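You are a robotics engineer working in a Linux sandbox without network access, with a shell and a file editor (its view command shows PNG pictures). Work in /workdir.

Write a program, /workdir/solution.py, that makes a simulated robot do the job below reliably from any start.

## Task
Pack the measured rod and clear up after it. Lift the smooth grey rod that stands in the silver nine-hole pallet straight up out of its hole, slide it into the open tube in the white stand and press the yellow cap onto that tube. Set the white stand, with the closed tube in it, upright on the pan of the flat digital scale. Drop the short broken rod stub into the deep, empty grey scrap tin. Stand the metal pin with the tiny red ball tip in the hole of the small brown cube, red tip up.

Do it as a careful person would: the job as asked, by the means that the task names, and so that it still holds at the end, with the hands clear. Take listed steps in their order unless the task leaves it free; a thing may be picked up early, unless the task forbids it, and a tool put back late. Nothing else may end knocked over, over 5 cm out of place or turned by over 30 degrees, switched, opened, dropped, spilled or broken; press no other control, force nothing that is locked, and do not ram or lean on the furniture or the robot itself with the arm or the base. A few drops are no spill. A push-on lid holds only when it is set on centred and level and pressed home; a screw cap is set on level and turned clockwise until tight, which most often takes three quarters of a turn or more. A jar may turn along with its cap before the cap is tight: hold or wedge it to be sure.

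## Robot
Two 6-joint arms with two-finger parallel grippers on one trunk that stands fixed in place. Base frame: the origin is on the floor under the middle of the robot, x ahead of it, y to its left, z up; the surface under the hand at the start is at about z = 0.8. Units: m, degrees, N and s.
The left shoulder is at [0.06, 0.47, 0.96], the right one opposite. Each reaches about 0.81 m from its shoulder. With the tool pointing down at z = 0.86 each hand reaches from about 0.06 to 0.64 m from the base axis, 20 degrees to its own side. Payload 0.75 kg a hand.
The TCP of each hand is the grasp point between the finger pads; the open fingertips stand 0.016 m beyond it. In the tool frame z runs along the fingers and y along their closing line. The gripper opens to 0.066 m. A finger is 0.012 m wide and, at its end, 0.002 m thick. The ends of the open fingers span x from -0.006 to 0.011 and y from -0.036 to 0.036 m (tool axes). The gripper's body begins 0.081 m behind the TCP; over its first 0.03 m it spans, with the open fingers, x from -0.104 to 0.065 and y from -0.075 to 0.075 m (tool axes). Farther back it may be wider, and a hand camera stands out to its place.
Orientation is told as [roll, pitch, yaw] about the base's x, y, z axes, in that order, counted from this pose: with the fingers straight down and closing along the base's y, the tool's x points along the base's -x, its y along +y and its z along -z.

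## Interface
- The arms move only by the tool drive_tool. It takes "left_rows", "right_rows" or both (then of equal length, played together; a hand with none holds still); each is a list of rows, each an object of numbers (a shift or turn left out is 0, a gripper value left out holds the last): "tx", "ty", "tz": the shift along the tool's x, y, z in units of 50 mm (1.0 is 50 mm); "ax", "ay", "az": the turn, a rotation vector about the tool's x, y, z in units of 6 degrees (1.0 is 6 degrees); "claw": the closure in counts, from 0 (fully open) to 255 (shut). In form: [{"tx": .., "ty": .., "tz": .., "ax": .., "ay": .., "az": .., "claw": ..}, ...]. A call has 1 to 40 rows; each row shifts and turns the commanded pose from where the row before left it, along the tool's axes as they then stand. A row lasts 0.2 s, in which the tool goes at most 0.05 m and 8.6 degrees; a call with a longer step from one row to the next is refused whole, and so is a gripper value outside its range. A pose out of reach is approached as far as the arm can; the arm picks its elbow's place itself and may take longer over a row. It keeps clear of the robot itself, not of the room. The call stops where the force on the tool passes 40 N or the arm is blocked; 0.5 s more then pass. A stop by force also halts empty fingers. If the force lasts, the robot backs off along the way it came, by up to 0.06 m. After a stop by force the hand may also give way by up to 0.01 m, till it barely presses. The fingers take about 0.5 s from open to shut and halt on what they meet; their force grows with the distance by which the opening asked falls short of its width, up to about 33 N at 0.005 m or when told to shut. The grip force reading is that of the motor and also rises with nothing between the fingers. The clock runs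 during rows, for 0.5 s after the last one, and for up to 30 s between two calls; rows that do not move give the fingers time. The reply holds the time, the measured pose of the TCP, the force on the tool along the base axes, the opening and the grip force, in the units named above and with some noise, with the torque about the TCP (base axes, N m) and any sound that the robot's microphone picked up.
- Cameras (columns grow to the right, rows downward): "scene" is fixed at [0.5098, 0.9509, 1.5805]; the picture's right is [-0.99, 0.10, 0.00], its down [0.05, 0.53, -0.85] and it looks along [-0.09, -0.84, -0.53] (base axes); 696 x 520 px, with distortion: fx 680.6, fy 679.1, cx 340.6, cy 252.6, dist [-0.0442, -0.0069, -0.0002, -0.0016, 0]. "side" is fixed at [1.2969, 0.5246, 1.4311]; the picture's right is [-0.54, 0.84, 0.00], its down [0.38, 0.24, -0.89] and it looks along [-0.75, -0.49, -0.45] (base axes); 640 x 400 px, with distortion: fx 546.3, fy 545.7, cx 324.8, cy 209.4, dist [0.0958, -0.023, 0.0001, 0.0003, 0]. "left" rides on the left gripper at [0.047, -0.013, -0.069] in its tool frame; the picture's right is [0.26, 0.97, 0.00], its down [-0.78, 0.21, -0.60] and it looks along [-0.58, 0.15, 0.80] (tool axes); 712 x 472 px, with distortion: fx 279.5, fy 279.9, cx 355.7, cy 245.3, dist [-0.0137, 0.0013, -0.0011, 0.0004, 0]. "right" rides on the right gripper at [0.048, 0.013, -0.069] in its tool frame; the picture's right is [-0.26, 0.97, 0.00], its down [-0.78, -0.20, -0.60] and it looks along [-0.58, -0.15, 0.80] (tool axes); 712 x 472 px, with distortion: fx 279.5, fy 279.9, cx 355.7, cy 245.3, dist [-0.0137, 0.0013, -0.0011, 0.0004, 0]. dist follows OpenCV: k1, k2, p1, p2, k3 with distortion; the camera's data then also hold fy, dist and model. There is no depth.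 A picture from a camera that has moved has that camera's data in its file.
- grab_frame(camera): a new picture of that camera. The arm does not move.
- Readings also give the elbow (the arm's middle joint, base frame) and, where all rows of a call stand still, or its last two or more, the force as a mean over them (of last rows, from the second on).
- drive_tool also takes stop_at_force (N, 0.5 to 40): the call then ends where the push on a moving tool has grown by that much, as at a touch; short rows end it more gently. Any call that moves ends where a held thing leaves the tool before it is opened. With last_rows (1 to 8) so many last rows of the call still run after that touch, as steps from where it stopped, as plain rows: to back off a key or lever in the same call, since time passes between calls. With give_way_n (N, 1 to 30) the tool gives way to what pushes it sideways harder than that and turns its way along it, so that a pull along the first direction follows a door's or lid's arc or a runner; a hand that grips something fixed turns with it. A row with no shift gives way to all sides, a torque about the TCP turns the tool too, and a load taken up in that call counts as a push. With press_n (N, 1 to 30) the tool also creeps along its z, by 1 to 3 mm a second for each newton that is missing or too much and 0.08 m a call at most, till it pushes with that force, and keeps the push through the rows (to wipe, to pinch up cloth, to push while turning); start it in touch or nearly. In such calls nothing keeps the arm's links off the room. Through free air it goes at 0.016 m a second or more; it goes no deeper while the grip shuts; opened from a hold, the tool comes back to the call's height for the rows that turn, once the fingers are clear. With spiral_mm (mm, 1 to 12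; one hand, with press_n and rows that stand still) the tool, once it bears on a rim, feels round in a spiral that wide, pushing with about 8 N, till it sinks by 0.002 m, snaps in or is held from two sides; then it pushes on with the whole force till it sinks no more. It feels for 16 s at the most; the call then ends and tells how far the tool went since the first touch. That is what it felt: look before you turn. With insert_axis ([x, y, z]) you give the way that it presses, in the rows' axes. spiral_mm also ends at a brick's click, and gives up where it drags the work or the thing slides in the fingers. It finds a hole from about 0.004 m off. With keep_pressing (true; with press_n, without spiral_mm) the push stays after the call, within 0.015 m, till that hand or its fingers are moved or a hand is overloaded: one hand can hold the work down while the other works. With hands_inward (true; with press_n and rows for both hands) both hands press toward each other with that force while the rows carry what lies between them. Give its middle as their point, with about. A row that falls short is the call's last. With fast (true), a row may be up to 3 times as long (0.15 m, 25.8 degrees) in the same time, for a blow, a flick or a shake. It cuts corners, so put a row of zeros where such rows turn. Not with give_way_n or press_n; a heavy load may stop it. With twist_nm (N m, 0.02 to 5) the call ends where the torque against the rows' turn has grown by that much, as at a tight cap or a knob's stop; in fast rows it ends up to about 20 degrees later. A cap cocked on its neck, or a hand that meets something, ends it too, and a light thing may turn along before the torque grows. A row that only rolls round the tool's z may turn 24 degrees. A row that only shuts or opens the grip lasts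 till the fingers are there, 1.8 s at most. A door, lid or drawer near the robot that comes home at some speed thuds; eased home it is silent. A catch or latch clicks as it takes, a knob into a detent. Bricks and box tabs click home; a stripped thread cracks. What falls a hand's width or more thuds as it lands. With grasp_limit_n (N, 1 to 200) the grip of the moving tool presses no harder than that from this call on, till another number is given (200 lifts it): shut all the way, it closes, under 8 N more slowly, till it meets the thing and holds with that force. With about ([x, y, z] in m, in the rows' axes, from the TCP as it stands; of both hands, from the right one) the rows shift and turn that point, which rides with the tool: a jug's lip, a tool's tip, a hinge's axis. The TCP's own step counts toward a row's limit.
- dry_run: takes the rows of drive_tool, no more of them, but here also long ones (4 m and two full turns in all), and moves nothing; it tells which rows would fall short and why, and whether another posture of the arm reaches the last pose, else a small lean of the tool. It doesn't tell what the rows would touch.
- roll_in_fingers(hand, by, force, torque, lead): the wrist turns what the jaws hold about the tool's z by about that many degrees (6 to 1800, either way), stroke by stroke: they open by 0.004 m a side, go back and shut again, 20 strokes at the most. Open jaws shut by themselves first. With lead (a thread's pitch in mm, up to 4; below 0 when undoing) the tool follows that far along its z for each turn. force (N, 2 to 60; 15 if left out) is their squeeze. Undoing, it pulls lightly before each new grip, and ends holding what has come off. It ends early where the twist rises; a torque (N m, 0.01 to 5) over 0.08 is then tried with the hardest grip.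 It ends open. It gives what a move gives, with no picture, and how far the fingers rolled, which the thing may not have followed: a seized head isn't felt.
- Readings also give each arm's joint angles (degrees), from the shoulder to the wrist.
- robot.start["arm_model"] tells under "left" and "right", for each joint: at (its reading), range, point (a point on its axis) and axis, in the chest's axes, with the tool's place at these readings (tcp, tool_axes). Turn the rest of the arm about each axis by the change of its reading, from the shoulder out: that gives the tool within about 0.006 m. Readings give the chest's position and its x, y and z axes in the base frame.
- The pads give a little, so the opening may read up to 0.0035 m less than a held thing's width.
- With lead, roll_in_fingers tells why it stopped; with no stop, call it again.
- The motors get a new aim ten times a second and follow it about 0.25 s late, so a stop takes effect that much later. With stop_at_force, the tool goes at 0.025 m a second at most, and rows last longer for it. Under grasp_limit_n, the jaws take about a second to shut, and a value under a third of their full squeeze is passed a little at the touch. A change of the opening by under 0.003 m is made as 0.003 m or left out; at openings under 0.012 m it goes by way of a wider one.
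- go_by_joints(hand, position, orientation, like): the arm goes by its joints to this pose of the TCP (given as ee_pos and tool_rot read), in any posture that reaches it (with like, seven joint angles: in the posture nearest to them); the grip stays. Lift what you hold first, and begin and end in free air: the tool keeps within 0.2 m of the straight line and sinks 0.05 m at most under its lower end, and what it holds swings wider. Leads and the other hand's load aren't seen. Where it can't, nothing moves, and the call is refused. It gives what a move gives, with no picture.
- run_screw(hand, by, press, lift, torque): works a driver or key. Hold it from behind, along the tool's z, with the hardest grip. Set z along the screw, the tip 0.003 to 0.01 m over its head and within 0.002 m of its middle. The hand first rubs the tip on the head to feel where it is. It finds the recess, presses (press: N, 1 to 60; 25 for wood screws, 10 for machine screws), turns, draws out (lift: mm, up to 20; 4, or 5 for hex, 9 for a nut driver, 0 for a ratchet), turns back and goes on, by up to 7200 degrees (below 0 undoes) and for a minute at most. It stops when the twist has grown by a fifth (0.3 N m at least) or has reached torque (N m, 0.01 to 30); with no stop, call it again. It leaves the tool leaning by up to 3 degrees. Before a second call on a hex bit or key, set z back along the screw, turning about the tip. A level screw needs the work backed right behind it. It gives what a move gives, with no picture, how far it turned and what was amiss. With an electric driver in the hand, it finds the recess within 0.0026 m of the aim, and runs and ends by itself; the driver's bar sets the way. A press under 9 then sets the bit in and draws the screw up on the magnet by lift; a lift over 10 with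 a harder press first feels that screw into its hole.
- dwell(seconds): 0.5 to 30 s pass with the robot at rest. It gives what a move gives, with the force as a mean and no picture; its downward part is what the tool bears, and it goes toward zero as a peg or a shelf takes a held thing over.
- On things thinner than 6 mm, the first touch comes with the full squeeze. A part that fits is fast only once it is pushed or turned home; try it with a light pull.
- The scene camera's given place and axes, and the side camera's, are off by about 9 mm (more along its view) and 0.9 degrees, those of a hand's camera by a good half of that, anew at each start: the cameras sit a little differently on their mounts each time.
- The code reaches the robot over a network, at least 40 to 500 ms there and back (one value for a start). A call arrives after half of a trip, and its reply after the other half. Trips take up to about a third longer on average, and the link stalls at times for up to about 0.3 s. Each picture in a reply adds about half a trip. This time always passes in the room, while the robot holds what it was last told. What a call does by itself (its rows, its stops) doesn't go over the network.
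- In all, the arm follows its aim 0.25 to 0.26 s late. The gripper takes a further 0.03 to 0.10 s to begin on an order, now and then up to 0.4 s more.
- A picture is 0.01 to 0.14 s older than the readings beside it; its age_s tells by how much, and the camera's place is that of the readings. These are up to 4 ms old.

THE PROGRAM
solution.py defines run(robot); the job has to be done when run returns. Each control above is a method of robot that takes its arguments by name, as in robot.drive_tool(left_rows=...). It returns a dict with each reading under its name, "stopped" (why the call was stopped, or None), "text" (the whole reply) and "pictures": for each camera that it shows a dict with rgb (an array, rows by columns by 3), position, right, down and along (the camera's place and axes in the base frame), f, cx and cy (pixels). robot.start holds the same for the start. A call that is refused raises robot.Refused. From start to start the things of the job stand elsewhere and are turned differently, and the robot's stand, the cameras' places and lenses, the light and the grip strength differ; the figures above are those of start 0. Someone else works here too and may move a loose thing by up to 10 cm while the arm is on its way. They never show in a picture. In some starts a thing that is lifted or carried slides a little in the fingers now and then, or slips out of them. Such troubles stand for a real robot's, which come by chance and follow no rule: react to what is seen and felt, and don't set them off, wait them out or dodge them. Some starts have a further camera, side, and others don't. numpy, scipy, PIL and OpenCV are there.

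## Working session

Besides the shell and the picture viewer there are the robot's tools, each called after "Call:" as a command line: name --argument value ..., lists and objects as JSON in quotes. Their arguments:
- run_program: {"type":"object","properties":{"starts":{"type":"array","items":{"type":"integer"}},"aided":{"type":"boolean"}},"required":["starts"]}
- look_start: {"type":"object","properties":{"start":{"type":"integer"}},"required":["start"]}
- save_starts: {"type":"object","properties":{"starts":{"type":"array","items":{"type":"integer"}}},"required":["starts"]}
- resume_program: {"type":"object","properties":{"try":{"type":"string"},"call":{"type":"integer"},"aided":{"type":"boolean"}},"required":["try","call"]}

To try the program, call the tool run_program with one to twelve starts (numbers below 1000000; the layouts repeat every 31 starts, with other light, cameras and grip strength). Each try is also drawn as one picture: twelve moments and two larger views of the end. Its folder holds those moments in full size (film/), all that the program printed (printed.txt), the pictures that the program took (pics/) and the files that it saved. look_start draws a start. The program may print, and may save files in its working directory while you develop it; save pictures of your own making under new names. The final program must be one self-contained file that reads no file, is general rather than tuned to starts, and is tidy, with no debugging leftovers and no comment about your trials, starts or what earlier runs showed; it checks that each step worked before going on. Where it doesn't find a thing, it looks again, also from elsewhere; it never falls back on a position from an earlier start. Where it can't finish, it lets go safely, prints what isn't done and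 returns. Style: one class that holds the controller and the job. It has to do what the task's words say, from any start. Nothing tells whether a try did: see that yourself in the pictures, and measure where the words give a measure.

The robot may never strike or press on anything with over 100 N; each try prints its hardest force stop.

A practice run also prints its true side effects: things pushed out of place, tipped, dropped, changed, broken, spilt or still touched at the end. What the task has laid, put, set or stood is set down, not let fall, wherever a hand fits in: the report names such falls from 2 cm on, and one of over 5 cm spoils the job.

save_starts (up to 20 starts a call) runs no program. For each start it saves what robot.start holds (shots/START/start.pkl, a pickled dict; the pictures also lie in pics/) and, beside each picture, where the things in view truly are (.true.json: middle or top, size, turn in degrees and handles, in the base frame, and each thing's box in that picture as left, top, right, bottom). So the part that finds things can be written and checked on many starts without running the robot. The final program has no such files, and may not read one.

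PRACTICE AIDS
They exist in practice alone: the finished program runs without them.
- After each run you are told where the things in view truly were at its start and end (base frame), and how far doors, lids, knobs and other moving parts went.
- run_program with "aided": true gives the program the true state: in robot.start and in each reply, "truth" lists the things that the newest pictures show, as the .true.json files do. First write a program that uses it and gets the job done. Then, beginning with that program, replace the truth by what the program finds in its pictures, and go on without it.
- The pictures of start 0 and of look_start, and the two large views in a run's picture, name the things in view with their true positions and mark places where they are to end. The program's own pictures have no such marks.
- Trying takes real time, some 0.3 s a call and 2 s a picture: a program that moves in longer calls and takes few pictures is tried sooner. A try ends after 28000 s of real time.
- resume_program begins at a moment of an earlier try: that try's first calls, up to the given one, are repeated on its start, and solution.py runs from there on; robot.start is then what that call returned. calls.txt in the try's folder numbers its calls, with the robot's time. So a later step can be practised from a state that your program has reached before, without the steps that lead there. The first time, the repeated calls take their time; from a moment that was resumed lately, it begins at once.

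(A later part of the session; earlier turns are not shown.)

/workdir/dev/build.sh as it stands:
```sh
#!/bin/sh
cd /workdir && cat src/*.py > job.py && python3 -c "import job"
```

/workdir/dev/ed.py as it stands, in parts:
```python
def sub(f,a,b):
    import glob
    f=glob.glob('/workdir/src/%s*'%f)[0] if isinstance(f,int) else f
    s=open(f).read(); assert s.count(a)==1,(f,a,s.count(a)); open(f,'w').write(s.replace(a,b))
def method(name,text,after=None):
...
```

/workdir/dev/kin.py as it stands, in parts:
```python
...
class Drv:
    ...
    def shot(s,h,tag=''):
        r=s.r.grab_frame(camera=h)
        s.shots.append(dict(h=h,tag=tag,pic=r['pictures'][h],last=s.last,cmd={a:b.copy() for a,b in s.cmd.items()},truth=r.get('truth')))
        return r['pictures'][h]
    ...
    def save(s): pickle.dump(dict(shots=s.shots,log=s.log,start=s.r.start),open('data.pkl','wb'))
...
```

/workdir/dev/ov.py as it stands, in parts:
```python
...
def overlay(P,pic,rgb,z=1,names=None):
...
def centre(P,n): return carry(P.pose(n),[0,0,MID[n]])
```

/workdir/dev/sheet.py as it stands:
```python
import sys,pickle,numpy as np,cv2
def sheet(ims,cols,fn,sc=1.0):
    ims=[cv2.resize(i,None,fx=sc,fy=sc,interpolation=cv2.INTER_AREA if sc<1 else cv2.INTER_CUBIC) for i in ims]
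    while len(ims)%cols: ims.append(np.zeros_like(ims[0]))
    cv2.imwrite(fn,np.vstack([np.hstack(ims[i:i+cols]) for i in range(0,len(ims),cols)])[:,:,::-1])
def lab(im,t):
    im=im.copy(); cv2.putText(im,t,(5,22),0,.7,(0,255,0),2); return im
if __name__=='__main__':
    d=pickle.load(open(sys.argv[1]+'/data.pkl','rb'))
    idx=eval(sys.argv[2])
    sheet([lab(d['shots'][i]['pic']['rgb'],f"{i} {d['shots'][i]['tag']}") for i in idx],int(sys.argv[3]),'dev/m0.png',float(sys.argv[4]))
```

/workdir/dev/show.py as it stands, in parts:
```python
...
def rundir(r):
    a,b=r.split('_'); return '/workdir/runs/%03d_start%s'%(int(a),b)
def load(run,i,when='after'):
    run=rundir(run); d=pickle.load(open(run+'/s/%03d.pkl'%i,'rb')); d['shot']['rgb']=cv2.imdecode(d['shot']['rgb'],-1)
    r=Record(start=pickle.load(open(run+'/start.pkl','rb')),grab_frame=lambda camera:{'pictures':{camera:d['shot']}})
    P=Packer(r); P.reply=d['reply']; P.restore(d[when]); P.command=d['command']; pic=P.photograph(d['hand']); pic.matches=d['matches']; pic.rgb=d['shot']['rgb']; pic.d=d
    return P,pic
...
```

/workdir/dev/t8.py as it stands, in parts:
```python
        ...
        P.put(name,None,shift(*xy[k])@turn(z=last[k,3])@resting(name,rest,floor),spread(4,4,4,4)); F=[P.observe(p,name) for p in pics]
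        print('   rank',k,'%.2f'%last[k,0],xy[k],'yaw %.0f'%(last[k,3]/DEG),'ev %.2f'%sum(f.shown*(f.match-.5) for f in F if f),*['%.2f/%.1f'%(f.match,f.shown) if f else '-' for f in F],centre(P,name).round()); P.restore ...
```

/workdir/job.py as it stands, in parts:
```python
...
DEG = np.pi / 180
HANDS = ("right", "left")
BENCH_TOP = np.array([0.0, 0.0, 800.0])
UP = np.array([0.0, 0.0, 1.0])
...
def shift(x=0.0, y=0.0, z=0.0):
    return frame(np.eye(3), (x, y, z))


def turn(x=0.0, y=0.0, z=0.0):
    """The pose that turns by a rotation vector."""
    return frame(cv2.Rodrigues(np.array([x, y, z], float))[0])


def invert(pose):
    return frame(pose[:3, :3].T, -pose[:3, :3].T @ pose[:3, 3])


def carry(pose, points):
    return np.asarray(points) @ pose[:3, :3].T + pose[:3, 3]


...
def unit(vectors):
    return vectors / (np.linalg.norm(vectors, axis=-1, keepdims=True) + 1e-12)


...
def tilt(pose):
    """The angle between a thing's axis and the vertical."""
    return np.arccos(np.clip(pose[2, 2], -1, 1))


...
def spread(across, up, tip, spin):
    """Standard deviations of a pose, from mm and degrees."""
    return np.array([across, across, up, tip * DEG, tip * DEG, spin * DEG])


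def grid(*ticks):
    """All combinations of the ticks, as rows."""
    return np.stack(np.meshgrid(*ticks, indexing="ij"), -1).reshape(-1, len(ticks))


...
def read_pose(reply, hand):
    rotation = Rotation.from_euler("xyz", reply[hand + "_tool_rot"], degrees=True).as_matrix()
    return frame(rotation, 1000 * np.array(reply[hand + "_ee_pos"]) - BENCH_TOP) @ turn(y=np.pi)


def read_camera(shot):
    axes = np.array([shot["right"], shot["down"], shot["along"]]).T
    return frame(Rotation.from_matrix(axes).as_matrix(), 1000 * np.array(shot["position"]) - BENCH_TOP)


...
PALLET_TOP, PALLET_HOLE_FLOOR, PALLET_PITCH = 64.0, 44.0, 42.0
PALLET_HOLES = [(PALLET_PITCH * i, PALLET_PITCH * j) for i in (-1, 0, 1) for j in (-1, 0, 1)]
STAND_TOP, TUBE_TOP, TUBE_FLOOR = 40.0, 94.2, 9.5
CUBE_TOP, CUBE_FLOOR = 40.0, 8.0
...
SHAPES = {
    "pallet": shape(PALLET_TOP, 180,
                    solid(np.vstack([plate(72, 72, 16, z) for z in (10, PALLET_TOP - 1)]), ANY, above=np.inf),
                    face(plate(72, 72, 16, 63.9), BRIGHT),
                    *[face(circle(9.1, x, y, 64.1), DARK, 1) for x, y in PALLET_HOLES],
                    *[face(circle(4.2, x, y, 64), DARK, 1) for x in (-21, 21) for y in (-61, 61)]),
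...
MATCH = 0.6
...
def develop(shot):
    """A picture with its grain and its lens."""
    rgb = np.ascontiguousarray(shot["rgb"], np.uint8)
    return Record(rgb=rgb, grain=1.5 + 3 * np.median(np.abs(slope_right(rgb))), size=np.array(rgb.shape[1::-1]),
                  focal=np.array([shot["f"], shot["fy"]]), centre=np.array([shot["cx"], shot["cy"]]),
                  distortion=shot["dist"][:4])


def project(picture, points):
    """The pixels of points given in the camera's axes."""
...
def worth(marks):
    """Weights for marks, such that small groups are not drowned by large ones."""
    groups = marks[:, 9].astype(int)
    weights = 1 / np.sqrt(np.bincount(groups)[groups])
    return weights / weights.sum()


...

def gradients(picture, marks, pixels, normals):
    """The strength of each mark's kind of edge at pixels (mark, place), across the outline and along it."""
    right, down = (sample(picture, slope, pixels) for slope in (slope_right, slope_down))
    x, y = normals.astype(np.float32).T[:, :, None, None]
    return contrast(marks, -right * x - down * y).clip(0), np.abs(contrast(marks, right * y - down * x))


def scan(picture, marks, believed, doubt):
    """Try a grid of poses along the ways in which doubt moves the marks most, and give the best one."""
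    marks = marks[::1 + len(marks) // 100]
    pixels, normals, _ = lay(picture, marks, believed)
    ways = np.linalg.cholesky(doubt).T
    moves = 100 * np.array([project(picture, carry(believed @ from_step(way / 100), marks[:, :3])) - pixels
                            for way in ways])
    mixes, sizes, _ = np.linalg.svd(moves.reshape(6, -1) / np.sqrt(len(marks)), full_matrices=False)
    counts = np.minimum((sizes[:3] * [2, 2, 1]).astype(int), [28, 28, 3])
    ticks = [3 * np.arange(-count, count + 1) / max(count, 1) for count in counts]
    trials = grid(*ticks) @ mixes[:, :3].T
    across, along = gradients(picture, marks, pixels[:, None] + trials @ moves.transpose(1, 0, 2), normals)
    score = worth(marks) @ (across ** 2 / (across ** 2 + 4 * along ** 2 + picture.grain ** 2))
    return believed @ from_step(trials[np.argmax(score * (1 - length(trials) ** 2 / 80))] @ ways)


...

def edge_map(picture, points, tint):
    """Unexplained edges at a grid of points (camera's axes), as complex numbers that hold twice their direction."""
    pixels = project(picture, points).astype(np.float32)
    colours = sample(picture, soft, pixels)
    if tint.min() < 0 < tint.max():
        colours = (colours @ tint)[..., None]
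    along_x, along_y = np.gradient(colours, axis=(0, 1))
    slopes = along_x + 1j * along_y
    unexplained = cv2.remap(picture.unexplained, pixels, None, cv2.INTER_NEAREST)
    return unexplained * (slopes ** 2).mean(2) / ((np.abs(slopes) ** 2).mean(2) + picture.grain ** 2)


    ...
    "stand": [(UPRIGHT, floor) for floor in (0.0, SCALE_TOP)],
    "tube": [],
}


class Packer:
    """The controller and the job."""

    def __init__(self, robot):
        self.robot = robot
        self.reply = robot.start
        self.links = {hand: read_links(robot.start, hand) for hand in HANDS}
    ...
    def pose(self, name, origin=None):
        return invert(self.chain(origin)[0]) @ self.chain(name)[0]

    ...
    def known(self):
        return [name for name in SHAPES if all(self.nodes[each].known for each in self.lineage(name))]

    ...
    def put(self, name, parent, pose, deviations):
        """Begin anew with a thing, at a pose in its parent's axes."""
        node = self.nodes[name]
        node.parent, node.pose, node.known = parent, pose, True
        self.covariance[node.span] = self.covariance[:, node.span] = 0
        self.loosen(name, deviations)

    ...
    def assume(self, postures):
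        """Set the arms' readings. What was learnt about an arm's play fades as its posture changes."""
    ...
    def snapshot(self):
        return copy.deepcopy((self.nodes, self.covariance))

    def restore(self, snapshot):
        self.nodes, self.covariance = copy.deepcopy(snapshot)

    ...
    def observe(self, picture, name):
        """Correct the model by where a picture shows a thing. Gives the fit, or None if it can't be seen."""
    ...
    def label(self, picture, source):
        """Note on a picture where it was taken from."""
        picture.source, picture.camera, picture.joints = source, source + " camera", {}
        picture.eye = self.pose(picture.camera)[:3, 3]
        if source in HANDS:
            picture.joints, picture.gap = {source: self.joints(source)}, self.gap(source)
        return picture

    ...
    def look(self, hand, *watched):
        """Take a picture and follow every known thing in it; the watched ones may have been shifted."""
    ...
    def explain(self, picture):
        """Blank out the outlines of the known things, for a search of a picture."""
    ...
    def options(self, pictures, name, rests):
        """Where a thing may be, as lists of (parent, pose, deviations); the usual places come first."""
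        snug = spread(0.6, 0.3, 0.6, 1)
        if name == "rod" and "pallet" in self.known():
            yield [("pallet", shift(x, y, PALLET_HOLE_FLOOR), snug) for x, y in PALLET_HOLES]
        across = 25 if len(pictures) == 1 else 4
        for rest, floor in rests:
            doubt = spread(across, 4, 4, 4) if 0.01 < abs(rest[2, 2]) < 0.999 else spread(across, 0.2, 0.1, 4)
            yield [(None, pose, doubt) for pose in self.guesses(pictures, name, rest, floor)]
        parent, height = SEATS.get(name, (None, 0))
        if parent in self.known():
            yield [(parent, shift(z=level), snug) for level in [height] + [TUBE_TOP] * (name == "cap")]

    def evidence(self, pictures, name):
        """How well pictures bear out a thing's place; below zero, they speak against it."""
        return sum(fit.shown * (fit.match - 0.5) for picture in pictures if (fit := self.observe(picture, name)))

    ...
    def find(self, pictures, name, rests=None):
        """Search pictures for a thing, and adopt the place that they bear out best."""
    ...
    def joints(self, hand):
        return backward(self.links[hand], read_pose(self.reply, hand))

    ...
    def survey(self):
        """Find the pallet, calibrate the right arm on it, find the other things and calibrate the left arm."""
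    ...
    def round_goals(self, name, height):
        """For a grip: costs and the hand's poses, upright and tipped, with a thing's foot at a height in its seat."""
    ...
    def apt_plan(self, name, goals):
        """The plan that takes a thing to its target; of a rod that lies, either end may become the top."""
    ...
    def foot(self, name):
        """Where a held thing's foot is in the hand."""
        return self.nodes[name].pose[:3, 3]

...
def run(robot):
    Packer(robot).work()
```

```bash
cd /workdir/runs/035_start88/pics; python3 - <<'E'
from PIL import Image
names=['079_right','084_right','088_right','090_right','093_right','097_right']
im=Image.new('RGB',(712*2,472*3))
for i,n in enumerate(names):
    im.paste(Image.open(n+'.png'),(712*(i%2),472*(i//2)))
im.save('/workdir/dev/m0.png')
E
cd /workdir/dev; cat wrap.py | head -120; cat rp2.py | head -60
```

```text
"dev wrapper: logs calls and saves snapshots"
import sys,time,pickle,os,traceback,shutil
sys.path[:0]=['/workdir','/workdir/dev']
from ov import *
np.set_printoptions(precision=1,suppress=True,linewidth=220)
F=lambda v:'['+' '.join('%.1f'%x for x in v)+']'
U6=np.array([1,1,1,DEG,DEG,DEG])
class Dev(Packer):
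    def __init__(s,robot):
        s.f=open('log.txt','w'); s.n=0; s.np=0; s.depth=0; s.calls=[]; os.makedirs('s',exist_ok=True); shutil.copy('/workdir/job.py','job_used.py')
        class Proxy:
            start=robot.start; Refused=robot.Refused
            def __getattr__(p,k):
                def f(**a):
                    r=getattr(robot,k)(**a); s.n+=1
                    if k=='grab_frame': s.shot=r
                    else:
                        s.calls.append((s.n,k,a,r))
                        if r.get('stopped'): s.say('STOPPED',r['stopped'],loud=True)
                        for key in r:
                            if not key.startswith(('left','right','chest','stop')) and key not in('t','stopped','text','pictures','truth'): s.say('NOTE',key,r[key],loud=True)
                    return r
                return f
        super().__init__(Proxy())
        pickle.dump({k:v for k,v in robot.start.items()},open('start.pkl','wb'))
    def say(s,*a,loud=False):
        print('%3d'%s.n+' '*s.depth,*a,file=s.f,flush=True)
    def drive(s,hand,aims,gap=None,**o):
        ok=super().drive(hand,aims,gap,**o); P=s.pose(hand); x=''
        if getattr(s,'goal',None) and s.goal[0]==hand: x='miss '+F(Packer.miss(s,*s.goal)@turn(z=s.joints(hand)[0])[:3,:3])+' rot '+F(to_step(invert(P)@s.goal[1])[3:]/DEG)
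        s.say('.',hand[0],len(aims),F(P[:3,3]),'lag',F((s.command[hand]-read_pose(s.reply,hand))[:3,3]),'gap %.1f'%s.gap(hand),'Fz %.0f'%s.reply[hand+'_force'][2],x,o or '')
        return ok
    def photograph(s,hand):
        p=super().photograph(hand); s.np+=1; p.no=s.np; s.pic=p; shot=s.shot['pictures'][hand]
        s.rec=dict(shot={**shot,'rgb':cv2.imencode('.png',shot['rgb'])[1]},hand=hand,reply=s.reply,before=s.snapshot(),truth=s.shot.get('truth'),call=s.n,command=dict(s.command))
        s.dump(); return p
    def dump(s):
        s.rec['after']=s.snapshot(); s.rec['matches']={n:f.match for n,f in getattr(s.pic,'fits',{}).items()}
        pickle.dump(s.rec,open('s/%03d.pkl'%s.np,'wb'))
    def look(s,hand,*a,**k):
        p=super().look(hand,*a,**k); s.dump()
        s.say('PIC',p.no,hand[0],' '.join('%s %.2f%s'%(n,f.match,'!%.0f'%f.surprise if f.surprise>12 else '') for n,f in p.fits.items()),' '.join('| %s in hand %s ax %s'%(n,F(s.nodes[n].pose[:3,3]),F([np.arctan2(-s.nodes[n].pose[0,2],-s.nodes[n].pose[2,2])/DEG,s.nodes[n].pose[1,2]/DEG])) for n in s.riders(hand)[:1]))
        return p
    def state(s):
        s.say('STATE',' '.join('%s%s'%(n,F(centre(s,n))) for n in s.known()))
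def traced(name):
    def f(s,*a,**k):
        s.say('>',name,*[x for x in a if isinstance(x,(str,int,float))]); s.depth+=1; old=getattr(s,'goal',None); t=time.process_time()
        if name in('steer','slide'): i=2 if name=='steer' else 4; s.goal=(a[0],a[1],a[i] if len(a)>i else k.get('point',PAD))
        try: r=getattr(Packer,name)(s,*a,**k)
        finally: s.depth-=1; s.goal=old
        if name=='confirm': s.say('< confirm',bool(r))
        elif isinstance(r,(bool,np.bool_,float,str)) or r is None and name not in('calibrate','park'): s.say('<',name,'%.1f'%r if isinstance(r,float) else r,'cpu %.1f'%(time.process_time()-t) if time.process_time()-t>1.5 else '')
        if name in('pick','enter') or name=='release' and a[1]=='stand': s.say('JOINTS',name,a[name!='pick'],np.round(s.joints(r if name=='pick' else a[0])/DEG).astype(int))
        if name=='plan': s.say('JOINTS plan',a[0],r.hand and r.hand[0],'%.1f'%r.cost,*(['h%s g%d rel%.0f roll%.0f'%(getattr(r.grip,'height',''),r.grip.gap,np.arctan2(-r.grip.pose[2,0],-r.grip.pose[2,2])/DEG,(s.pose(a[0])@r.grip.pose)[2,1]/DEG)] if r.hand else []),'%.0fs'%(time.process_time()-t))
        if s.depth==0: s.state()
        return r
    return f
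QUIET='explain appearance is_scenery evidence grips label lookers look_from sweep watch apt_grips apt_plan resting_goals take withdraw relax seat middle shows aiming insert free_places check approach lineage others top unsettle track overlaps relief done need attempt put_down expect aim_at foot rise marks_in_sight best_goal round_grips round_goals attach centre_in_hand drive follow line glide nudge miss joints gap joints_for add_node chain relative pose known riders put loosen assume correct snapshot restore blockers observe photograph look bench_map support guesses options skin crowding viewpoints novelty travel park work go look_at'.split()
for name,v in list(vars(Packer).items()):
    if callable(v) and name[0]!='_' and name not in QUIET and name not in vars(Dev) and not isinstance(v,staticmethod): setattr(Dev,name,traced(name))
def main(robot,body=lambda P:P.work()):
    P=Dev(robot); job.print=lambda m:P.say('SETBACK',m[9:]) if m.startswith('Setback') else print(m[:20])
    try: body(P)
    except Exception: traceback.print_exc(file=P.f); print(traceback.format_exc()[-80:])
    finally:
        P.say('END t',P.reply['t'],'cpu %.0f'%time.process_time()); pickle.dump(dict(calls=P.calls,final=P.snapshot()),open('calls.pkl','wb'))
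def resume(robot,run,pic,body):
    "go on from the state after picture pic of an earlier run (resume_program at that picture's call)"
    a,b=run.split('_'); run='/workdir/runs/%03d_start%s'%(int(a),b); d=pickle.load(open(run+'/s/%03d.pkl'%pic,'rb'))
    class R:
        start=pickle.load(open(run+'/start.pkl','rb'))
        def __getattr__(s,k): return getattr(robot,k)
    def go(P):
        P.reply,P.command=d['reply'],dict(d['command']); P.restore(d['after']); import show; show.with_album(P,'%s_%s'%(a,b)); body(P)
    main(R(),go)
def dropping(names,seed=0):
    "let go of each of the things once, early in its first travel"
    names=list(names); rng=np.random.default_rng(seed)
    def follow(s,hand,path,gap=None,afresh=False):
        held=s.riders(hand)[:1]
        if afresh and held and held[0] in names:
            names.remove(held[0]); k=1+int(rng.uniform(.05,.6)*len(path)); Packer.follow(s,hand,path[:k],gap,afresh)
            s.say('DROP',held[0],F(centre(s,held[0]))); s.drive(hand,[],SHAPES[held[0]].width+3.5); s.drive(hand,[shift(z=25*(held[0]=='stand'))@s.command[hand]]); s.drive(hand,[],0); path=path[k:] or path[-1:]
        return Packer.follow(s,hand,path,gap,afresh)
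    Dev.follow=follow
def start_number(robot):
    K=pickle.load(open('/workdir/dev/keys.pkl','rb')); return int(np.argmin(length(K-robot.start['pictures']['scene']['position'])))
def edge_drop(far):
    "let the stand slip on its way, so that the hand stops about far mm from its start"
    F0=Dev.follow; todo=[1]
    def follow(s,hand,path,gap=None,afresh=False):
        if afresh and todo and s.riders(hand)[:1]==['stand']:
            todo.clear(); Y=[forward(s.links[hand],q)[0][1,3]-read_pose(s.reply,hand)[1,3] for q in path]; k=int(np.argmin(np.abs(np.array(Y)-far))); R=s.robot
            class H:
                Refused=R.Refused
                def drive_tool(h,**a):
                    rows=a[hand+'_rows']; rows[-3]['claw']=60; rows[-2]['claw']=255; s.robot=R; return R.drive_tool(**a)
            s.robot=H(); s.say('DROP stand at',round(Y[k])); Packer.follow(s,hand,path[:k+1],gap,afresh); path=path[k+1:]
        return F0(s,hand,path,gap,afresh)
    Dev.follow=follow
"replay in-hand tracking over many runs, print jumps: rp2.py name target glob"
from show import *
import itertools
name,target=sys.argv[1:3]; N=0; M=[]
for d in sorted(sum([glob.glob('/workdir/runs/%s_start*'%g) for g in sys.argv[3:]],[])):
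    run=d.split('/')[-1].replace('start','')
    A=[int(l.split()[2]) for l in open(d+'/log.txt') if '| '+name+' in hand' in l]
    for _,G in itertools.groupby(enumerate(A),lambda e:e[1]-e[0]):
        I=[i for _,i in G][:7]
        P,p=load(run,I[0],'before'); out=[]; last=None; jump=False
        for i in I:
            Q,p=load(run,i); P.reply=Q.reply; P.assume({h:P.joints(h) for h in HANDS}); P.photograph=lambda h:p
            P.look(p.source,*([target,name] if i!=I[0] else [])); T=P.nodes[name].pose
            j=last is not None and length((T-last)[:3,3])>1.5; jump|=j; last=T.copy(); N+=1
            if name in p.fits: M.append(p.fits[name].match)
            out.append('%s%d:%.2f %.1f %.1f a%.0f h%.0f'%('*'*int(j),i,p.fits[name].match if name in p.fits else -1,T[0,3],T[2,3],np.arctan2(-T[0,2],-T[2,2])/DEG,P.pose(name)[2,3]-SHAPES[target].top))
        if jump: print(run,' | '.join(out),flush=True)
print(N,'pics; match pct',np.percentile(M,[2,10,50]).round(2))
```

View /workdir/dev/m0.png

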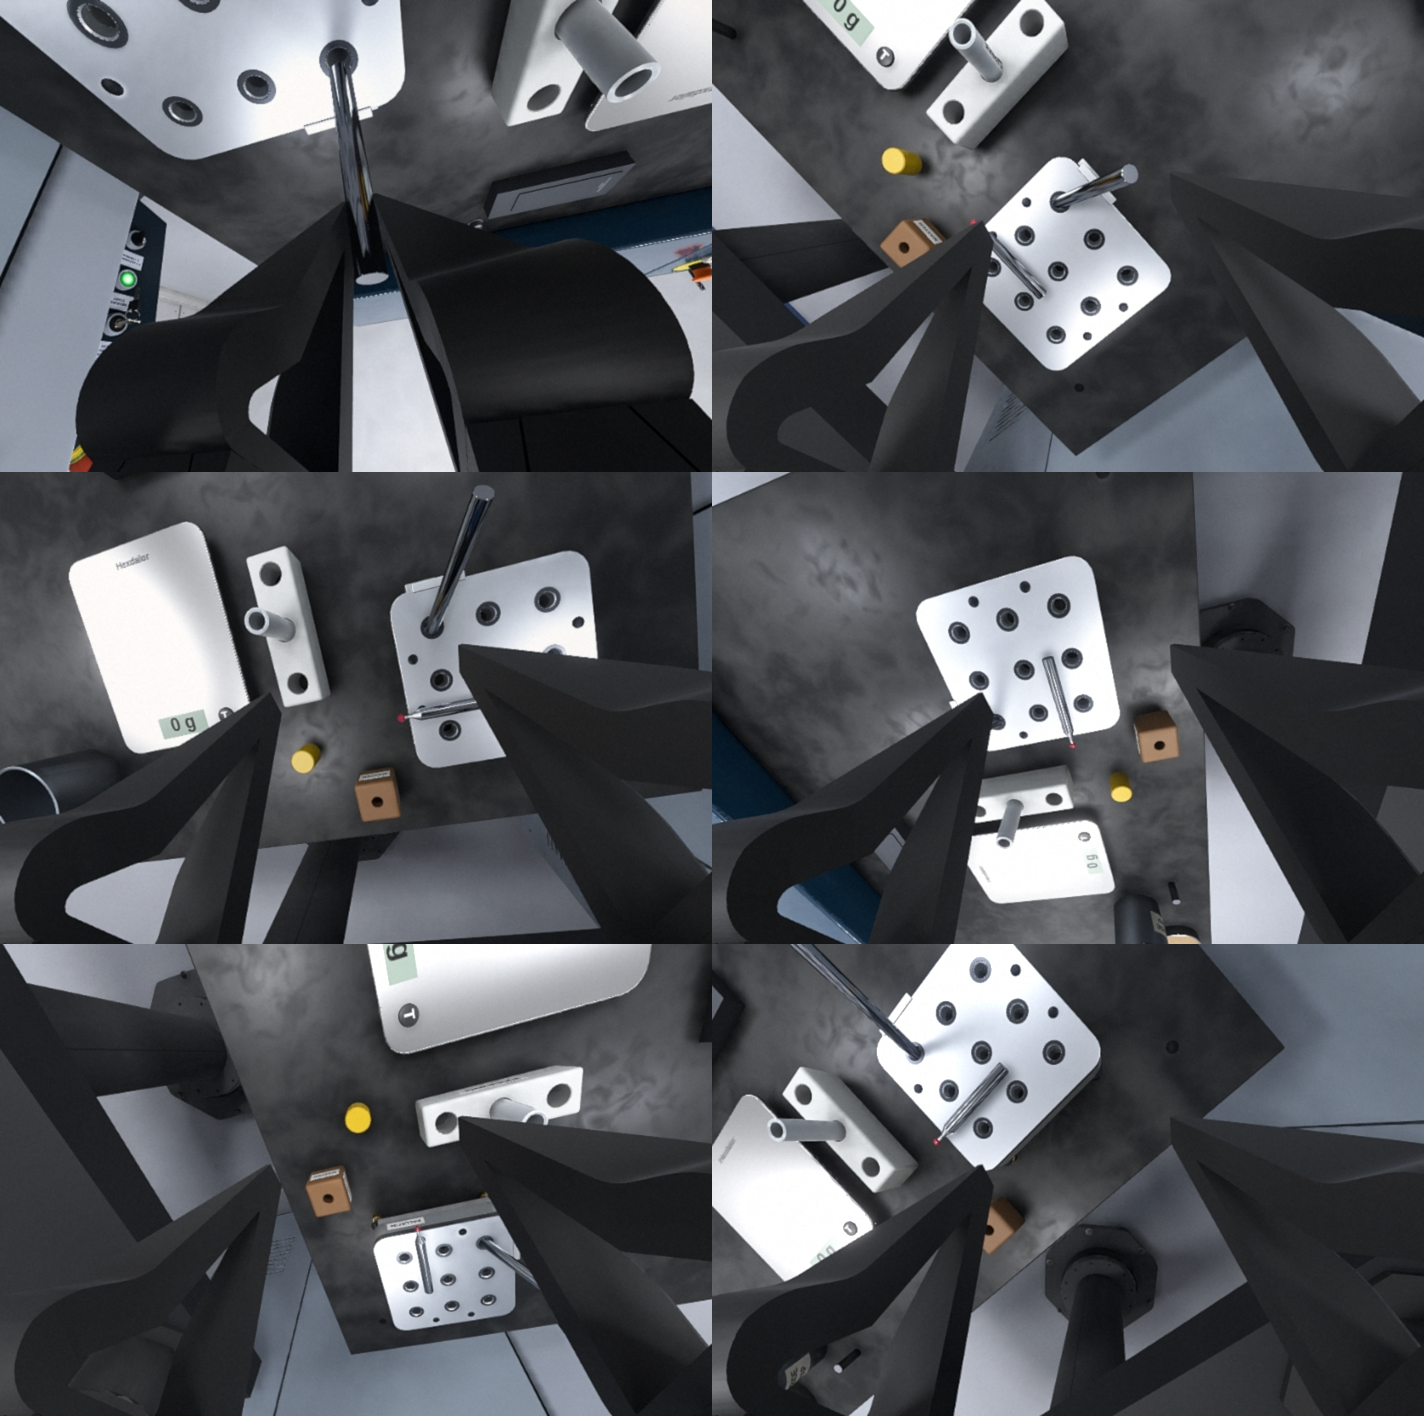

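```bash
cd /workdir/dev; cat show.py ov.py ed.py troubles.py; cat ../runs/035_start88/pics/088_right.json; cat py
```

```text
"show.py run 'pic list' cols scale [crop x0,y0,x1,y1] [raw]"
from ov import *
import pickle,glob
from sheet import sheet,lab
def rundir(r):
    a,b=r.split('_'); return '/workdir/runs/%03d_start%s'%(int(a),b)
def load(run,i,when='after'):
    run=rundir(run); d=pickle.load(open(run+'/s/%03d.pkl'%i,'rb')); d['shot']['rgb']=cv2.imdecode(d['shot']['rgb'],-1)
    r=Record(start=pickle.load(open(run+'/start.pkl','rb')),grab_frame=lambda camera:{'pictures':{camera:d['shot']}})
    P=Packer(r); P.reply=d['reply']; P.restore(d[when]); P.command=d['command']; pic=P.photograph(d['hand']); pic.matches=d['matches']; pic.rgb=d['shot']['rgb']; pic.d=d
    return P,pic
if __name__=='__main__':
    import os; os.system('rm -f /workdir/dev/m0.png')
    ims=[]; z=float(sys.argv[3]); crop=eval(sys.argv[4]) if len(sys.argv)>4 else None
    for spec in sys.argv[1].split():
        run,idx=spec.split(':'); idx=eval(idx)
        for i in ([idx] if isinstance(idx,int) else idx):
            P,pic=load(run,i); im=overlay(P,pic,pic.rgb,z,[] if len(sys.argv)>5 else None)
            if crop: im=im[int(crop[1]*z):int(crop[3]*z),int(crop[0]*z):int(crop[2]*z)]
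            ims.append(lab(im,'%s:%d'%(run,i)))
    sheet(ims,int(sys.argv[2]),'/workdir/dev/m0.png')
def with_album(P,run):
    n=0
    for l in open(rundir(run)+'/log.txt'):
        if '> pack_rod' in l: break
        if ' PIC ' in l: n=int(l.split()[2])
    P.album=[load(run,i)[1] for i in range(1,n+1)]; Q=load(run,n)[0]; P.homes={k:Q.middle(k) for k in Q.known()}
import sys; sys.path[:0]=['/workdir','/workdir/dev']
import job; from job import *
def overlay(P,pic,rgb,z=1,names=None):
    im=cv2.resize(rgb,None,fx=z,fy=z,interpolation=cv2.INTER_CUBIC if z>1 else cv2.INTER_AREA) if z!=1 else rgb.copy()
    for n in (P.known() if names is None else names):
        v=P.pose(n,pic.camera); m=outline(P.appearance(n,P.pose(n)),v,4/pic.focal[0]); X=carry(v,m[:,:3])
        if not len(X): continue
        k=in_sight(pic,X,P.blockers(pic,n,invert(P.pose(pic.camera)))); q=getattr(pic,'matches',{}).get(n)
        col=(0,128,255) if q is None else (0,255,0) if q>=MATCH else (255,0,0)
        for u in (project(pic,X[k])+.5)*z-.5: cv2.circle(im,tuple(np.round(u).astype(int)),0 if z<2 else 1,col,-1)
    return im
NAMES=dict(pallet='aluminium rod pallet',stand='tube stand',tube='packing tube',cube='master pin stand',cap='tube cap',scale='flat digital scale',rod='carbide rod blank',stub='broken rod stub',tin='carbide scrap tin',pin='ruby tipped master pin')
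MID=dict(pallet=33,stand=20,tube=50,cube=20,cap=14,scale=9,rod=50,stub=15,tin=38,pin=44)
def true_centres(tr):
    t={a['name']:a for a in tr or []}
    return {n:1000*np.array(t[k]['centre'])-BENCH_TOP-[5*(n=='pallet'),0,0] for n,k in NAMES.items() if k in t}
def centre(P,n): return carry(P.pose(n),[0,0,MID[n]])
def sub(f,a,b):
    import glob
    f=glob.glob('/workdir/src/%s*'%f)[0] if isinstance(f,int) else f
    s=open(f).read(); assert s.count(a)==1,(f,a,s.count(a)); open(f,'w').write(s.replace(a,b))
def method(name,text,after=None):
    "replace (or add after another) a def in src"
    import glob,re
    for f in sorted(glob.glob('/workdir/src/*.py')):
        s=open(f).read(); m=re.search(r'^( *)def %s\(.*?\n(?=\n+(?:\1|)[^ \n]|\n*\Z)'%(after or name),s,re.S|re.M)
        if m:
            text=text.strip('\n')+'\n' if text else ''
            gap='\n' if m.group(1) else '\n\n'
            new=s[:m.end()]+gap+text+s[m.end():] if after else s[:m.start()]+text+s[m.end()+(0 if text else len(gap)):]
            open(f,'w').write(new); return
    raise KeyError(after or name)
"slips, force stops, and things that moved while no hand was near"
from show import *
for pat in sys.argv[1:]:
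  for d in sorted(glob.glob('/workdir/runs/%s_*'%pat)):
    try: C=pickle.load(open(d+'/calls.pkl','rb'))['calls']
    except Exception: continue
    last={a['name']:np.array(a['centre'])*1000 for a in pickle.load(open(d+'/start.pkl','rb')).get('truth') or [] if 'centre' in a}; out=[]; near={}
    for n,k,x,r in C:
        h='right' if 'right_rows' in x else 'left'
        if r.get('stopped'): out.append('%d t%.0f %s z%.0f'%(n,r['t'],'LEFT-TOOL' if 'left the tool' in r['stopped'] else 'force %s %s'%(h[0],np.array(r[h+'_joint angles'])[[1,3,5]].astype(int)),1000*r[h+'_ee_pos'][2]-800))
        for m,c in last.items(): near[m]=min([near.get(m,1e9)]+[length(1000*np.array(r[g+'_ee_pos'])-c) for g in HANDS])
        for a in r.get('truth') or []:
            if 'centre' not in a: continue
            m=a['name']; c=np.array(a['centre'])*1000
            if m in last and length(c-last[m])>12 and near[m]>60 and 'tube' not in m.split()[-1] and (near[m]>110 or m not in('tube cap','carbide rod blank')): out.append('%d t%.0f %s moved %s near %.0f'%(n,r['t'],m,(c-last[m]).astype(int),near[m]))
            last[m]=c; near[m]=min(length(1000*np.array(r[g+'_ee_pos'])-c) for g in HANDS)
    if out: print(d.split('/')[-1],'; '.join(out[:7]))
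{"position": [0.5442, -0.3096, 1.0945], "right": [-0.207, -0.9673, -0.147], "down": [-0.9636, 0.1757, 0.2011], "along": [-0.1687, 0.1833, -0.9685], "f": 279.5, "cx": 355.7, "cy": 245.3, "fy": 279.9, "dist": [-0.0137, 0.0013, -0.0011, 0.0004, 0], "model": "radial", "age_s": 0.101}#!/bin/bash
cd /workdir/dev; OMP_NUM_THREADS=1 PYTHONPATH=/workdir/dev:$PYTHONPATH exec python3 "$@"
```

Call:
save_starts --starts '[88]'

```text
shots/88: start.pkl, pics/000_scene.true.json, pics/000_right.true.json, pics/000_left.true.json, pics/000_side.true.json
```

```bash
cd /workdir/dev; cat > replay.py <<'E'
"rebuild the model from the pictures of a self-contained run"
from show import *
import json,os
from PIL import Image
def replay(run):
    d=rundir(run); n=run.split('_')[1]; start=pickle.load(open('/workdir/shots/%s/start.pkl'%n,'rb'))
    files=[f for f in sorted(glob.glob(d+'/pics/*.png')) if not os.path.basename(f).startswith('000')]
    P=Packer(Record(start=start,Refused=KeyError)); mounts={h:P.nodes[h+' camera'].pose.copy() for h in HANDS}; P.reply=dict(start); P.files=files; P.i=0
    def photograph(source=None):
        f=files[P.i]; P.i+=1; h=f[:-4].split('_')[-1]; shot=json.load(open(f[:-3]+'json')); shot['rgb']=np.array(Image.open(f).convert('RGB'))
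        if h in HANDS:
            T=read_camera(shot)@invert(mounts[h])@turn(y=-np.pi)
            P.reply[h+'_ee_pos']=(T[:3,3]+BENCH_TOP)/1000; P.reply[h+'_tool_rot']=Rotation.from_matrix(T[:3,:3]).as_euler('xyz',degrees=True); P.assume({h:P.joints(h)})
        p=P.label(develop(shot),h); p.file=os.path.basename(f); return p
    P.photograph=photograph; P.go=lambda *a,**k:None
    P.survey()
    def nxt(*w):
        h=files[P.i][:-4].split('_')[-1]
        return P.look(h,*w) if h in HANDS else P.photograph()
    P.next=nxt
    return P
E
cat > t.py <<'E'
from replay import *
import time
P=replay('35_88'); print(P.i,P.files[P.i],{n:centre(P,n).round() for n in P.known()})
P.nodes['rod'].known=False; P.i+=5
pics=[P.next() for _ in range(7)]; print([p.file for p in pics])
for k in (4,7):
    t=time.time(); print(k,P.find(pics[:k],'rod'),P.pose('rod')[:3,3].round(1),tilt(P.pose('rod'))/DEG,time.time()-t)
ims=[]
for p in pics[:6]:
    f=P.observe(p,'rod'); print(f and (round(f.match,2),round(f.shown,2))); ims.append(overlay(P,p,p.rgb,1,['rod']))
sheet(ims,2,'/workdir/dev/m0.png')
E
./py - <<'E'
from ed import *
sub(40,'''            yield [(parent, shift(z=level), snug) for level in [height] + [TUBE_TOP] * (name == "cap")]
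''','''            yield [(parent, shift(z=level), snug) for level in [height] + [TUBE_TOP] * (name == "cap")]
        if name in ("rod", "pin"):
            yield [(None, self.pose(other) @ shift(*foot), spread(2, 5, 10, 1))
                   for other in self.known() for foot in SNAGS.get(other, [])]
''')
sub(40,'''    "tube": [],
}
''','''    "tube": [],
}
# The holes in which the foot of a long thing may have caught, so that it stands on a slant.
SNAGS = {
    "pallet": [(x, y, PALLET_TOP - 5) for x, y in PALLET_HOLES],
    "stand": [(x, 0, 10) for x in (-50, 50)],
    "tube": [(0, 0, TUBE_TOP - 8)],
    "cube": [(0, 0, CUBE_TOP - 5)],
}
''')
E
./build.sh; ./py t.py
```

```text
18 /workdir/runs/035_start88/pics/059_right.png {'pallet': array([ 527., -388.,   33.]), 'scale': array([624., -71.,   9.]), 'stand': array([ 602., -221.,   20.]), 'cube': array([ 422., -269.,   20.]), 'tin': array([494.,  96.,  38.]), 'cap': array([ 472., -200.,   14.]), 'tube': array([ 602., -221.,   50.]), 'rod': array([ 570., -347.,   94.]), 'pin': array([ 506., -350.,   69.]), 'stub': array([427.,  37.,  15.])}
['088_right.png', '090_right.png', '093_right.png', '097_right.png', '099_right.png', '102_right.png', '105_right.png']
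4 False [ 569.8 -346.7   44. ] 0.16842071963291205 29.369325160980225
7 False [ 569.8 -346.7   44. ] 0.16842071963291205 41.630584955215454
(np.float64(0.26), np.float64(0.82))
None
(np.float64(0.13), np.float64(0.6))
(np.float64(0.08), np.float64(0.78))
(np.float64(0.12), np.float64(0.79))
(np.float64(0.01), np.float64(0.78))
```

```bash
cd /workdir/dev; cat > t.py <<'E'
from replay import *
import time
P=replay('35_88'); foot=P.pose('rod')[:3,3]
P.nodes['rod'].known=False; P.i+=4
pics=[P.next() for _ in range(12)]; print([p.file for p in pics])
S=P.snapshot(); ims=[]
for p in pics:
    P.restore(S); P.put('rod',None,shift(*foot[:2],59),spread(2,5,10,1))
    f=P.observe(p,'rod'); T=P.pose('rod'); print(p.file,f and (round(f.match,2),round(f.shown,2),round(f.surprise)),T[:3,3].round(1),(T[:2,2]/DEG).round(1))
    if f and f.match<MATCH: P.put('rod',None,P.pose(p.camera)@f.view,np.zeros(6)); T=P.pose('rod'); print('    ',T[:3,3].round(1),(T[:2,2]/DEG).round(1))
    if f:
        c=project(p,carry(P.pose('rod',p.camera),[0,0,50])).astype(int); im=np.pad(overlay(P,p,p.rgb,2,['rod']),((200,200),(200,200),(0,0))); ims.append(im[2*c[1]:2*c[1]+400,2*c[0]:2*c[0]+400])
sheet(ims[:9],3,'/workdir/dev/m0.png')
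E
./py t.py
```

```text
['084_right.png', '088_right.png', '090_right.png', '093_right.png', '097_right.png', '099_right.png', '102_right.png', '105_right.png', '107_right.png', '111_left.png', '114_right.png', '117_right.png']
084_right.png (np.float64(0.85), np.float64(1.0), 2) [ 569.8 -347.    65.6] [ 6.  -3.9]
088_right.png (np.float64(0.45), np.float64(0.87), 6) [ 569.7 -346.9   59. ] [0. 0.]
     [ 570.6 -346.9   58.2] [21.5 -9.9]
090_right.png None [ 569.7 -346.9   59. ] [0. 0.]
093_right.png None [ 569.7 -346.9   59. ] [0. 0.]
097_right.png (np.float64(0.37), np.float64(0.89), 13) [ 569.7 -346.9   59. ] [0. 0.]
     [ 571.2 -345.6   58. ] [-30.9 -13.6]
099_right.png (np.float64(0.26), np.float64(0.85), 10) [ 569.7 -346.9   59. ] [0. 0.]
     [ 570.5 -347.4   59. ] [  0.9 -30.1]
102_right.png (np.float64(0.3), np.float64(0.87), 12) [ 569.7 -346.9   59. ] [0. 0.]
     [ 568.  -345.6   58.8] [ 8.1 30.2]
105_right.png None [ 569.7 -346.9   59. ] [0. 0.]
107_right.png None [ 569.7 -346.9   59. ] [0. 0.]
111_left.png None [ 569.7 -346.9   59. ] [0. 0.]
114_right.png (np.float64(0.16), np.float64(0.64), 2) [ 569.7 -346.9   59. ] [0. 0.]
     [ 571.7 -345.2   57.7] [ 7.2 -0.1]
117_right.png None [ 569.7 -346.9   59. ] [0. 0.]
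```

View /workdir/dev/m0.png

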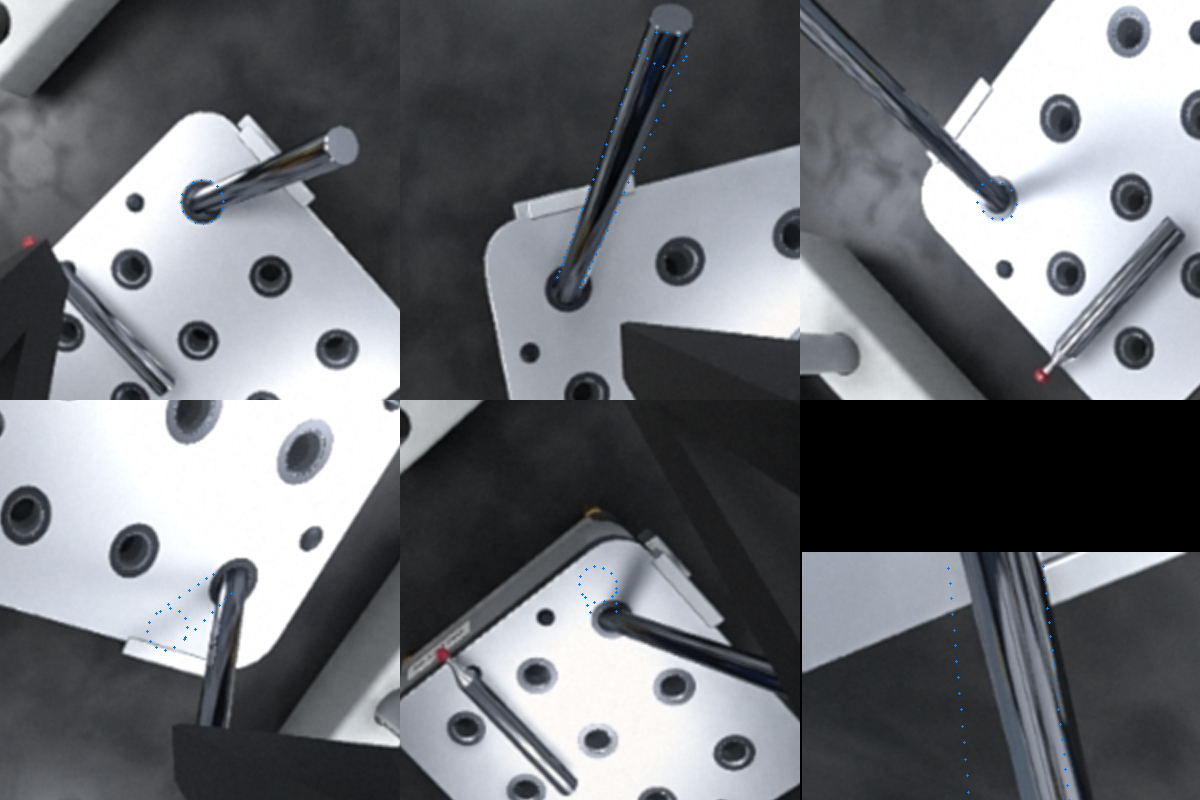

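```bash
cd /workdir/dev; ./py - <<'E'
from ed import *
sub(40,'''            yield [(None, self.pose(other) @ shift(*foot), spread(2, 5, 10, 1))
                   for other in self.known() for foot in SNAGS.get(other, [])]
''','''            yield [(None, pose, spread(2, 4, 1.5, 1)) for pose in self.slants(pictures, name)]
''')
sub(30,'''    across, along = gradients(picture, marks, pixels[:, None] + trials @ moves.transpose(1, 0, 2), normals)
    score = worth(marks) @ (across ** 2 / (across ** 2 + 4 * along ** 2 + picture.grain ** 2))
''','''    score = worth(marks) @ edginess(picture, marks, pixels[:, None] + trials @ moves.transpose(1, 0, 2), normals)
''')
method('edginess','''
def edginess(picture, marks, pixels, normals):
    """From 0 to 1, how clearly an edge runs along the outline at pixels (mark, place)."""
    across, along = gradients(picture, marks, pixels, normals)
    return across ** 2 / (across ** 2 + 4 * along ** 2 + picture.grain ** 2)
''',after='gradients')
method('flanks','''
def flanks(picture, foot, tops, radius):
    """How well unexplained edges fit the flanks of a rod from a foot to each of the tops (camera's axes)."""
    spines, sides = np.linspace(foot, tops, 12, axis=1)[:, 2:], radius * unit(np.cross(foot, tops))[:, None]
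    lines = project(picture, np.vstack([spines + sides, spines - sides])).astype(np.float32)
    normals = unit(lines[:, -1] - lines[:, 0])[:, ::-1] * [1, -1]
    scores = edginess(picture, np.zeros((len(lines), 10)), lines, normals)
    return (scores * cv2.remap(picture.unexplained, lines, None, cv2.INTER_NEAREST)).mean(1).reshape(2, -1).mean(0)
''',after='edge_map')
method('slants','''
    def slants(self, pictures, name):
        """Poses at which a long thing may stand with its foot caught in a hole."""
        thing, found = SHAPES[name], []
        tips = grid(np.arange(-40, 40, 1.5), np.arange(-40, 40, 1.5), 0) * DEG
        axes = Rotation.from_rotvec(tips).apply(UP * thing.top)
        for foot in [carry(self.pose(other), foot) for other in self.known() for foot in SNAGS.get(other, [])]:
            scores = 0
            for picture in pictures:
                self.assume(picture.joints)
                bench = invert(self.pose(picture.camera))
                scores += flanks(picture, carry(bench, foot), carry(bench, foot + axes), thing.width / 2)
            found.append((-scores.max(), shift(*foot) @ turn(*tips[scores.argmax()])))
        return [pose for _, pose in sorted(found, key=first)[:3]]
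''',after='guesses')
E
./build.sh; cat > t.py <<'E'
from replay import *
import time
P=replay('35_88')
P.nodes['rod'].known=False; P.i+=4
pics=[P.next() for _ in range(12)]; print([p.file for p in pics])
for p in pics: P.explain(p)
for k in (slice(0,4),slice(1,5),slice(4,8),slice(0,7)):
    P.nodes['rod'].known=False
    t=time.time(); L=P.slants(pics[k],'rod'); print(k,'%.1fs'%(time.time()-t)); S=P.snapshot()
    for T in L:
        P.put('rod',None,T,spread(2,4,1.5,1)); F=[P.observe(p,'rod') for p in pics[k]]; U=P.pose('rod')
        print('  ',T[:3,3].round(),(T[:2,2]/DEG).round(1),'->',U[:3,3].round(1),(U[:2,2]/DEG).round(1),['%.2f/%.1f'%(f.match,f.shown) for f in F if f]); P.restore(S)
t=time.time(); print(P.find(pics[:4],'rod'),P.pose('rod')[:3,3].round(1),tilt(P.pose('rod'))/DEG,time.time()-t)
ims=[]
for p in pics:
    f=P.observe(p,'rod'); print(f and '%.2f/%.1f'%(f.match,f.shown),end=' ')
    if f: c=project(p,carry(P.pose('rod',p.camera),[0,0,60])).astype(int); im=np.pad(overlay(P,p,p.rgb,2,['rod']),((200,200),(200,200),(0,0))); ims.append(im[2*c[1]:2*c[1]+400,2*c[0]:2*c[0]+400])
sheet(ims[:6],3,'/workdir/dev/m0.png')
pl=P.apt_plan('rod',P.round_goals('rod',28)); print(pl.cost,pl.hand,pl.grip.height,(P.pose('rod')@pl.grip.pose).round(2))
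E
./py t.py
```

```text
['084_right.png', '088_right.png', '090_right.png', '093_right.png', '097_right.png', '099_right.png', '102_right.png', '105_right.png', '107_right.png', '111_left.png', '114_right.png', '117_right.png']
slice(0, 4, None) 0.5s
   [ 570. -347.   59.] [ 24.9 -12. ] -> [ 570.2 -347.1   60.3] [ 25.3 -11.5] ['0.86/0.9', '0.76/0.9']
   [ 552. -220.   10.] [ 34.3 -20.8] -> [ 552.2 -220.     9.7] [ 34.3 -20.8] ['0.43/0.7', '0.20/0.7', '0.20/0.6']
   [ 652. -221.   10.] [-35.2 -25.5] -> [ 652.2 -221.1    9.7] [-35.2 -25.5] ['0.55/0.6', '0.33/0.6']
slice(1, 5, None) 0.5s
   [ 570. -347.   59.] [ 24.9 -12. ] -> [ 568.9 -345.9   61.3] [ 26.  -12.3] ['0.89/0.9', '0.88/0.6']
   [ 552. -220.   10.] [ 35.3 -21.9] -> [ 552.2 -220.     9.7] [ 35.3 -21.9] ['0.21/0.7', '0.18/0.4', '0.27/0.6']
   [ 652. -221.   10.] [-35.4 -24.3] -> [ 652.2 -221.1    9.7] [-35.4 -24.3] ['0.39/0.6']
slice(4, 8, None) 0.5s
   [ 570. -347.   59.] [ 23.6 -12. ] -> [ 568.  -345.6   60.5] [ 25.8 -12.2] ['0.86/0.5', '0.82/0.4', '0.82/0.4', '0.69/0.4']
   [ 552. -220.   10.] [ 30.6 -31.9] -> [ 552.3 -217.2   19.1] [ 30.8 -32.5] ['0.55/0.6', '0.76/0.4', '0.00/0.6', '0.13/0.6']
   [ 652. -221.   10.] [-35.4 -24.3] -> [ 651.8 -221.1    8.3] [-35.2 -24.3] ['0.00/0.6', '0.62/0.5']
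slice(0, 7, None) 1.0s
   [ 570. -347.   59.] [ 24.9 -12. ] -> [ 568.4 -346.    61.9] [ 26.2 -12. ] ['0.86/0.9', '0.76/0.9', '0.90/0.7', '0.84/0.4', '0.89/0.4']
   [ 552. -220.   10.] [ 35.3 -21.9] -> [ 552.2 -220.     9.7] [ 35.3 -21.9] ['0.51/0.7', '0.21/0.7', '0.18/0.4', '0.27/0.6', '0.07/0.7']
   [ 652. -221.   10.] [-35.4 -24.3] -> [ 652.2 -221.1    9.7] [-35.4 -24.3] ['0.55/0.6', '0.39/0.6', '0.00/0.6']
True [ 570.2 -347.1   60.3] 28.97175371282628 28.80942392349243
0.82/0.9 0.68/0.9 None None 0.90/0.7 0.75/0.4 0.80/0.4 0.49/0.4 None None 0.99/0.6 None Traceback (most recent call last):
  File "/workdir/dev/t.py", line 18, in <module>
    sheet(ims[:6],3,'/workdir/dev/m0.png')
    ~~~~~^^^^^^^^^^^^^^^^^^^^^^^^^^^^^^^^^
  File "/workdir/dev/sheet.py", line 5, in sheet
    cv2.imwrite(fn,np.vstack([np.hstack(ims[i:i+cols]) for i in range(0,len(ims),cols)])[:,:,::-1])
                              ~~~~~~~~~^^^^^^^^^^^^^^^
    return _nx.concatenate(arrs, 1, dtype=dtype, casting=casting)
           ~~~~~~~~~~~~~~~^^^^^^^^^^^^^^^^^^^^^^^^^^^^^^^^^^^^^^^
ValueError: all the input array dimensions except for the concatenation axis must match exactly, but along dimension 0, the array at index 0 has size 400 and the array at index 2 has size 322
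```

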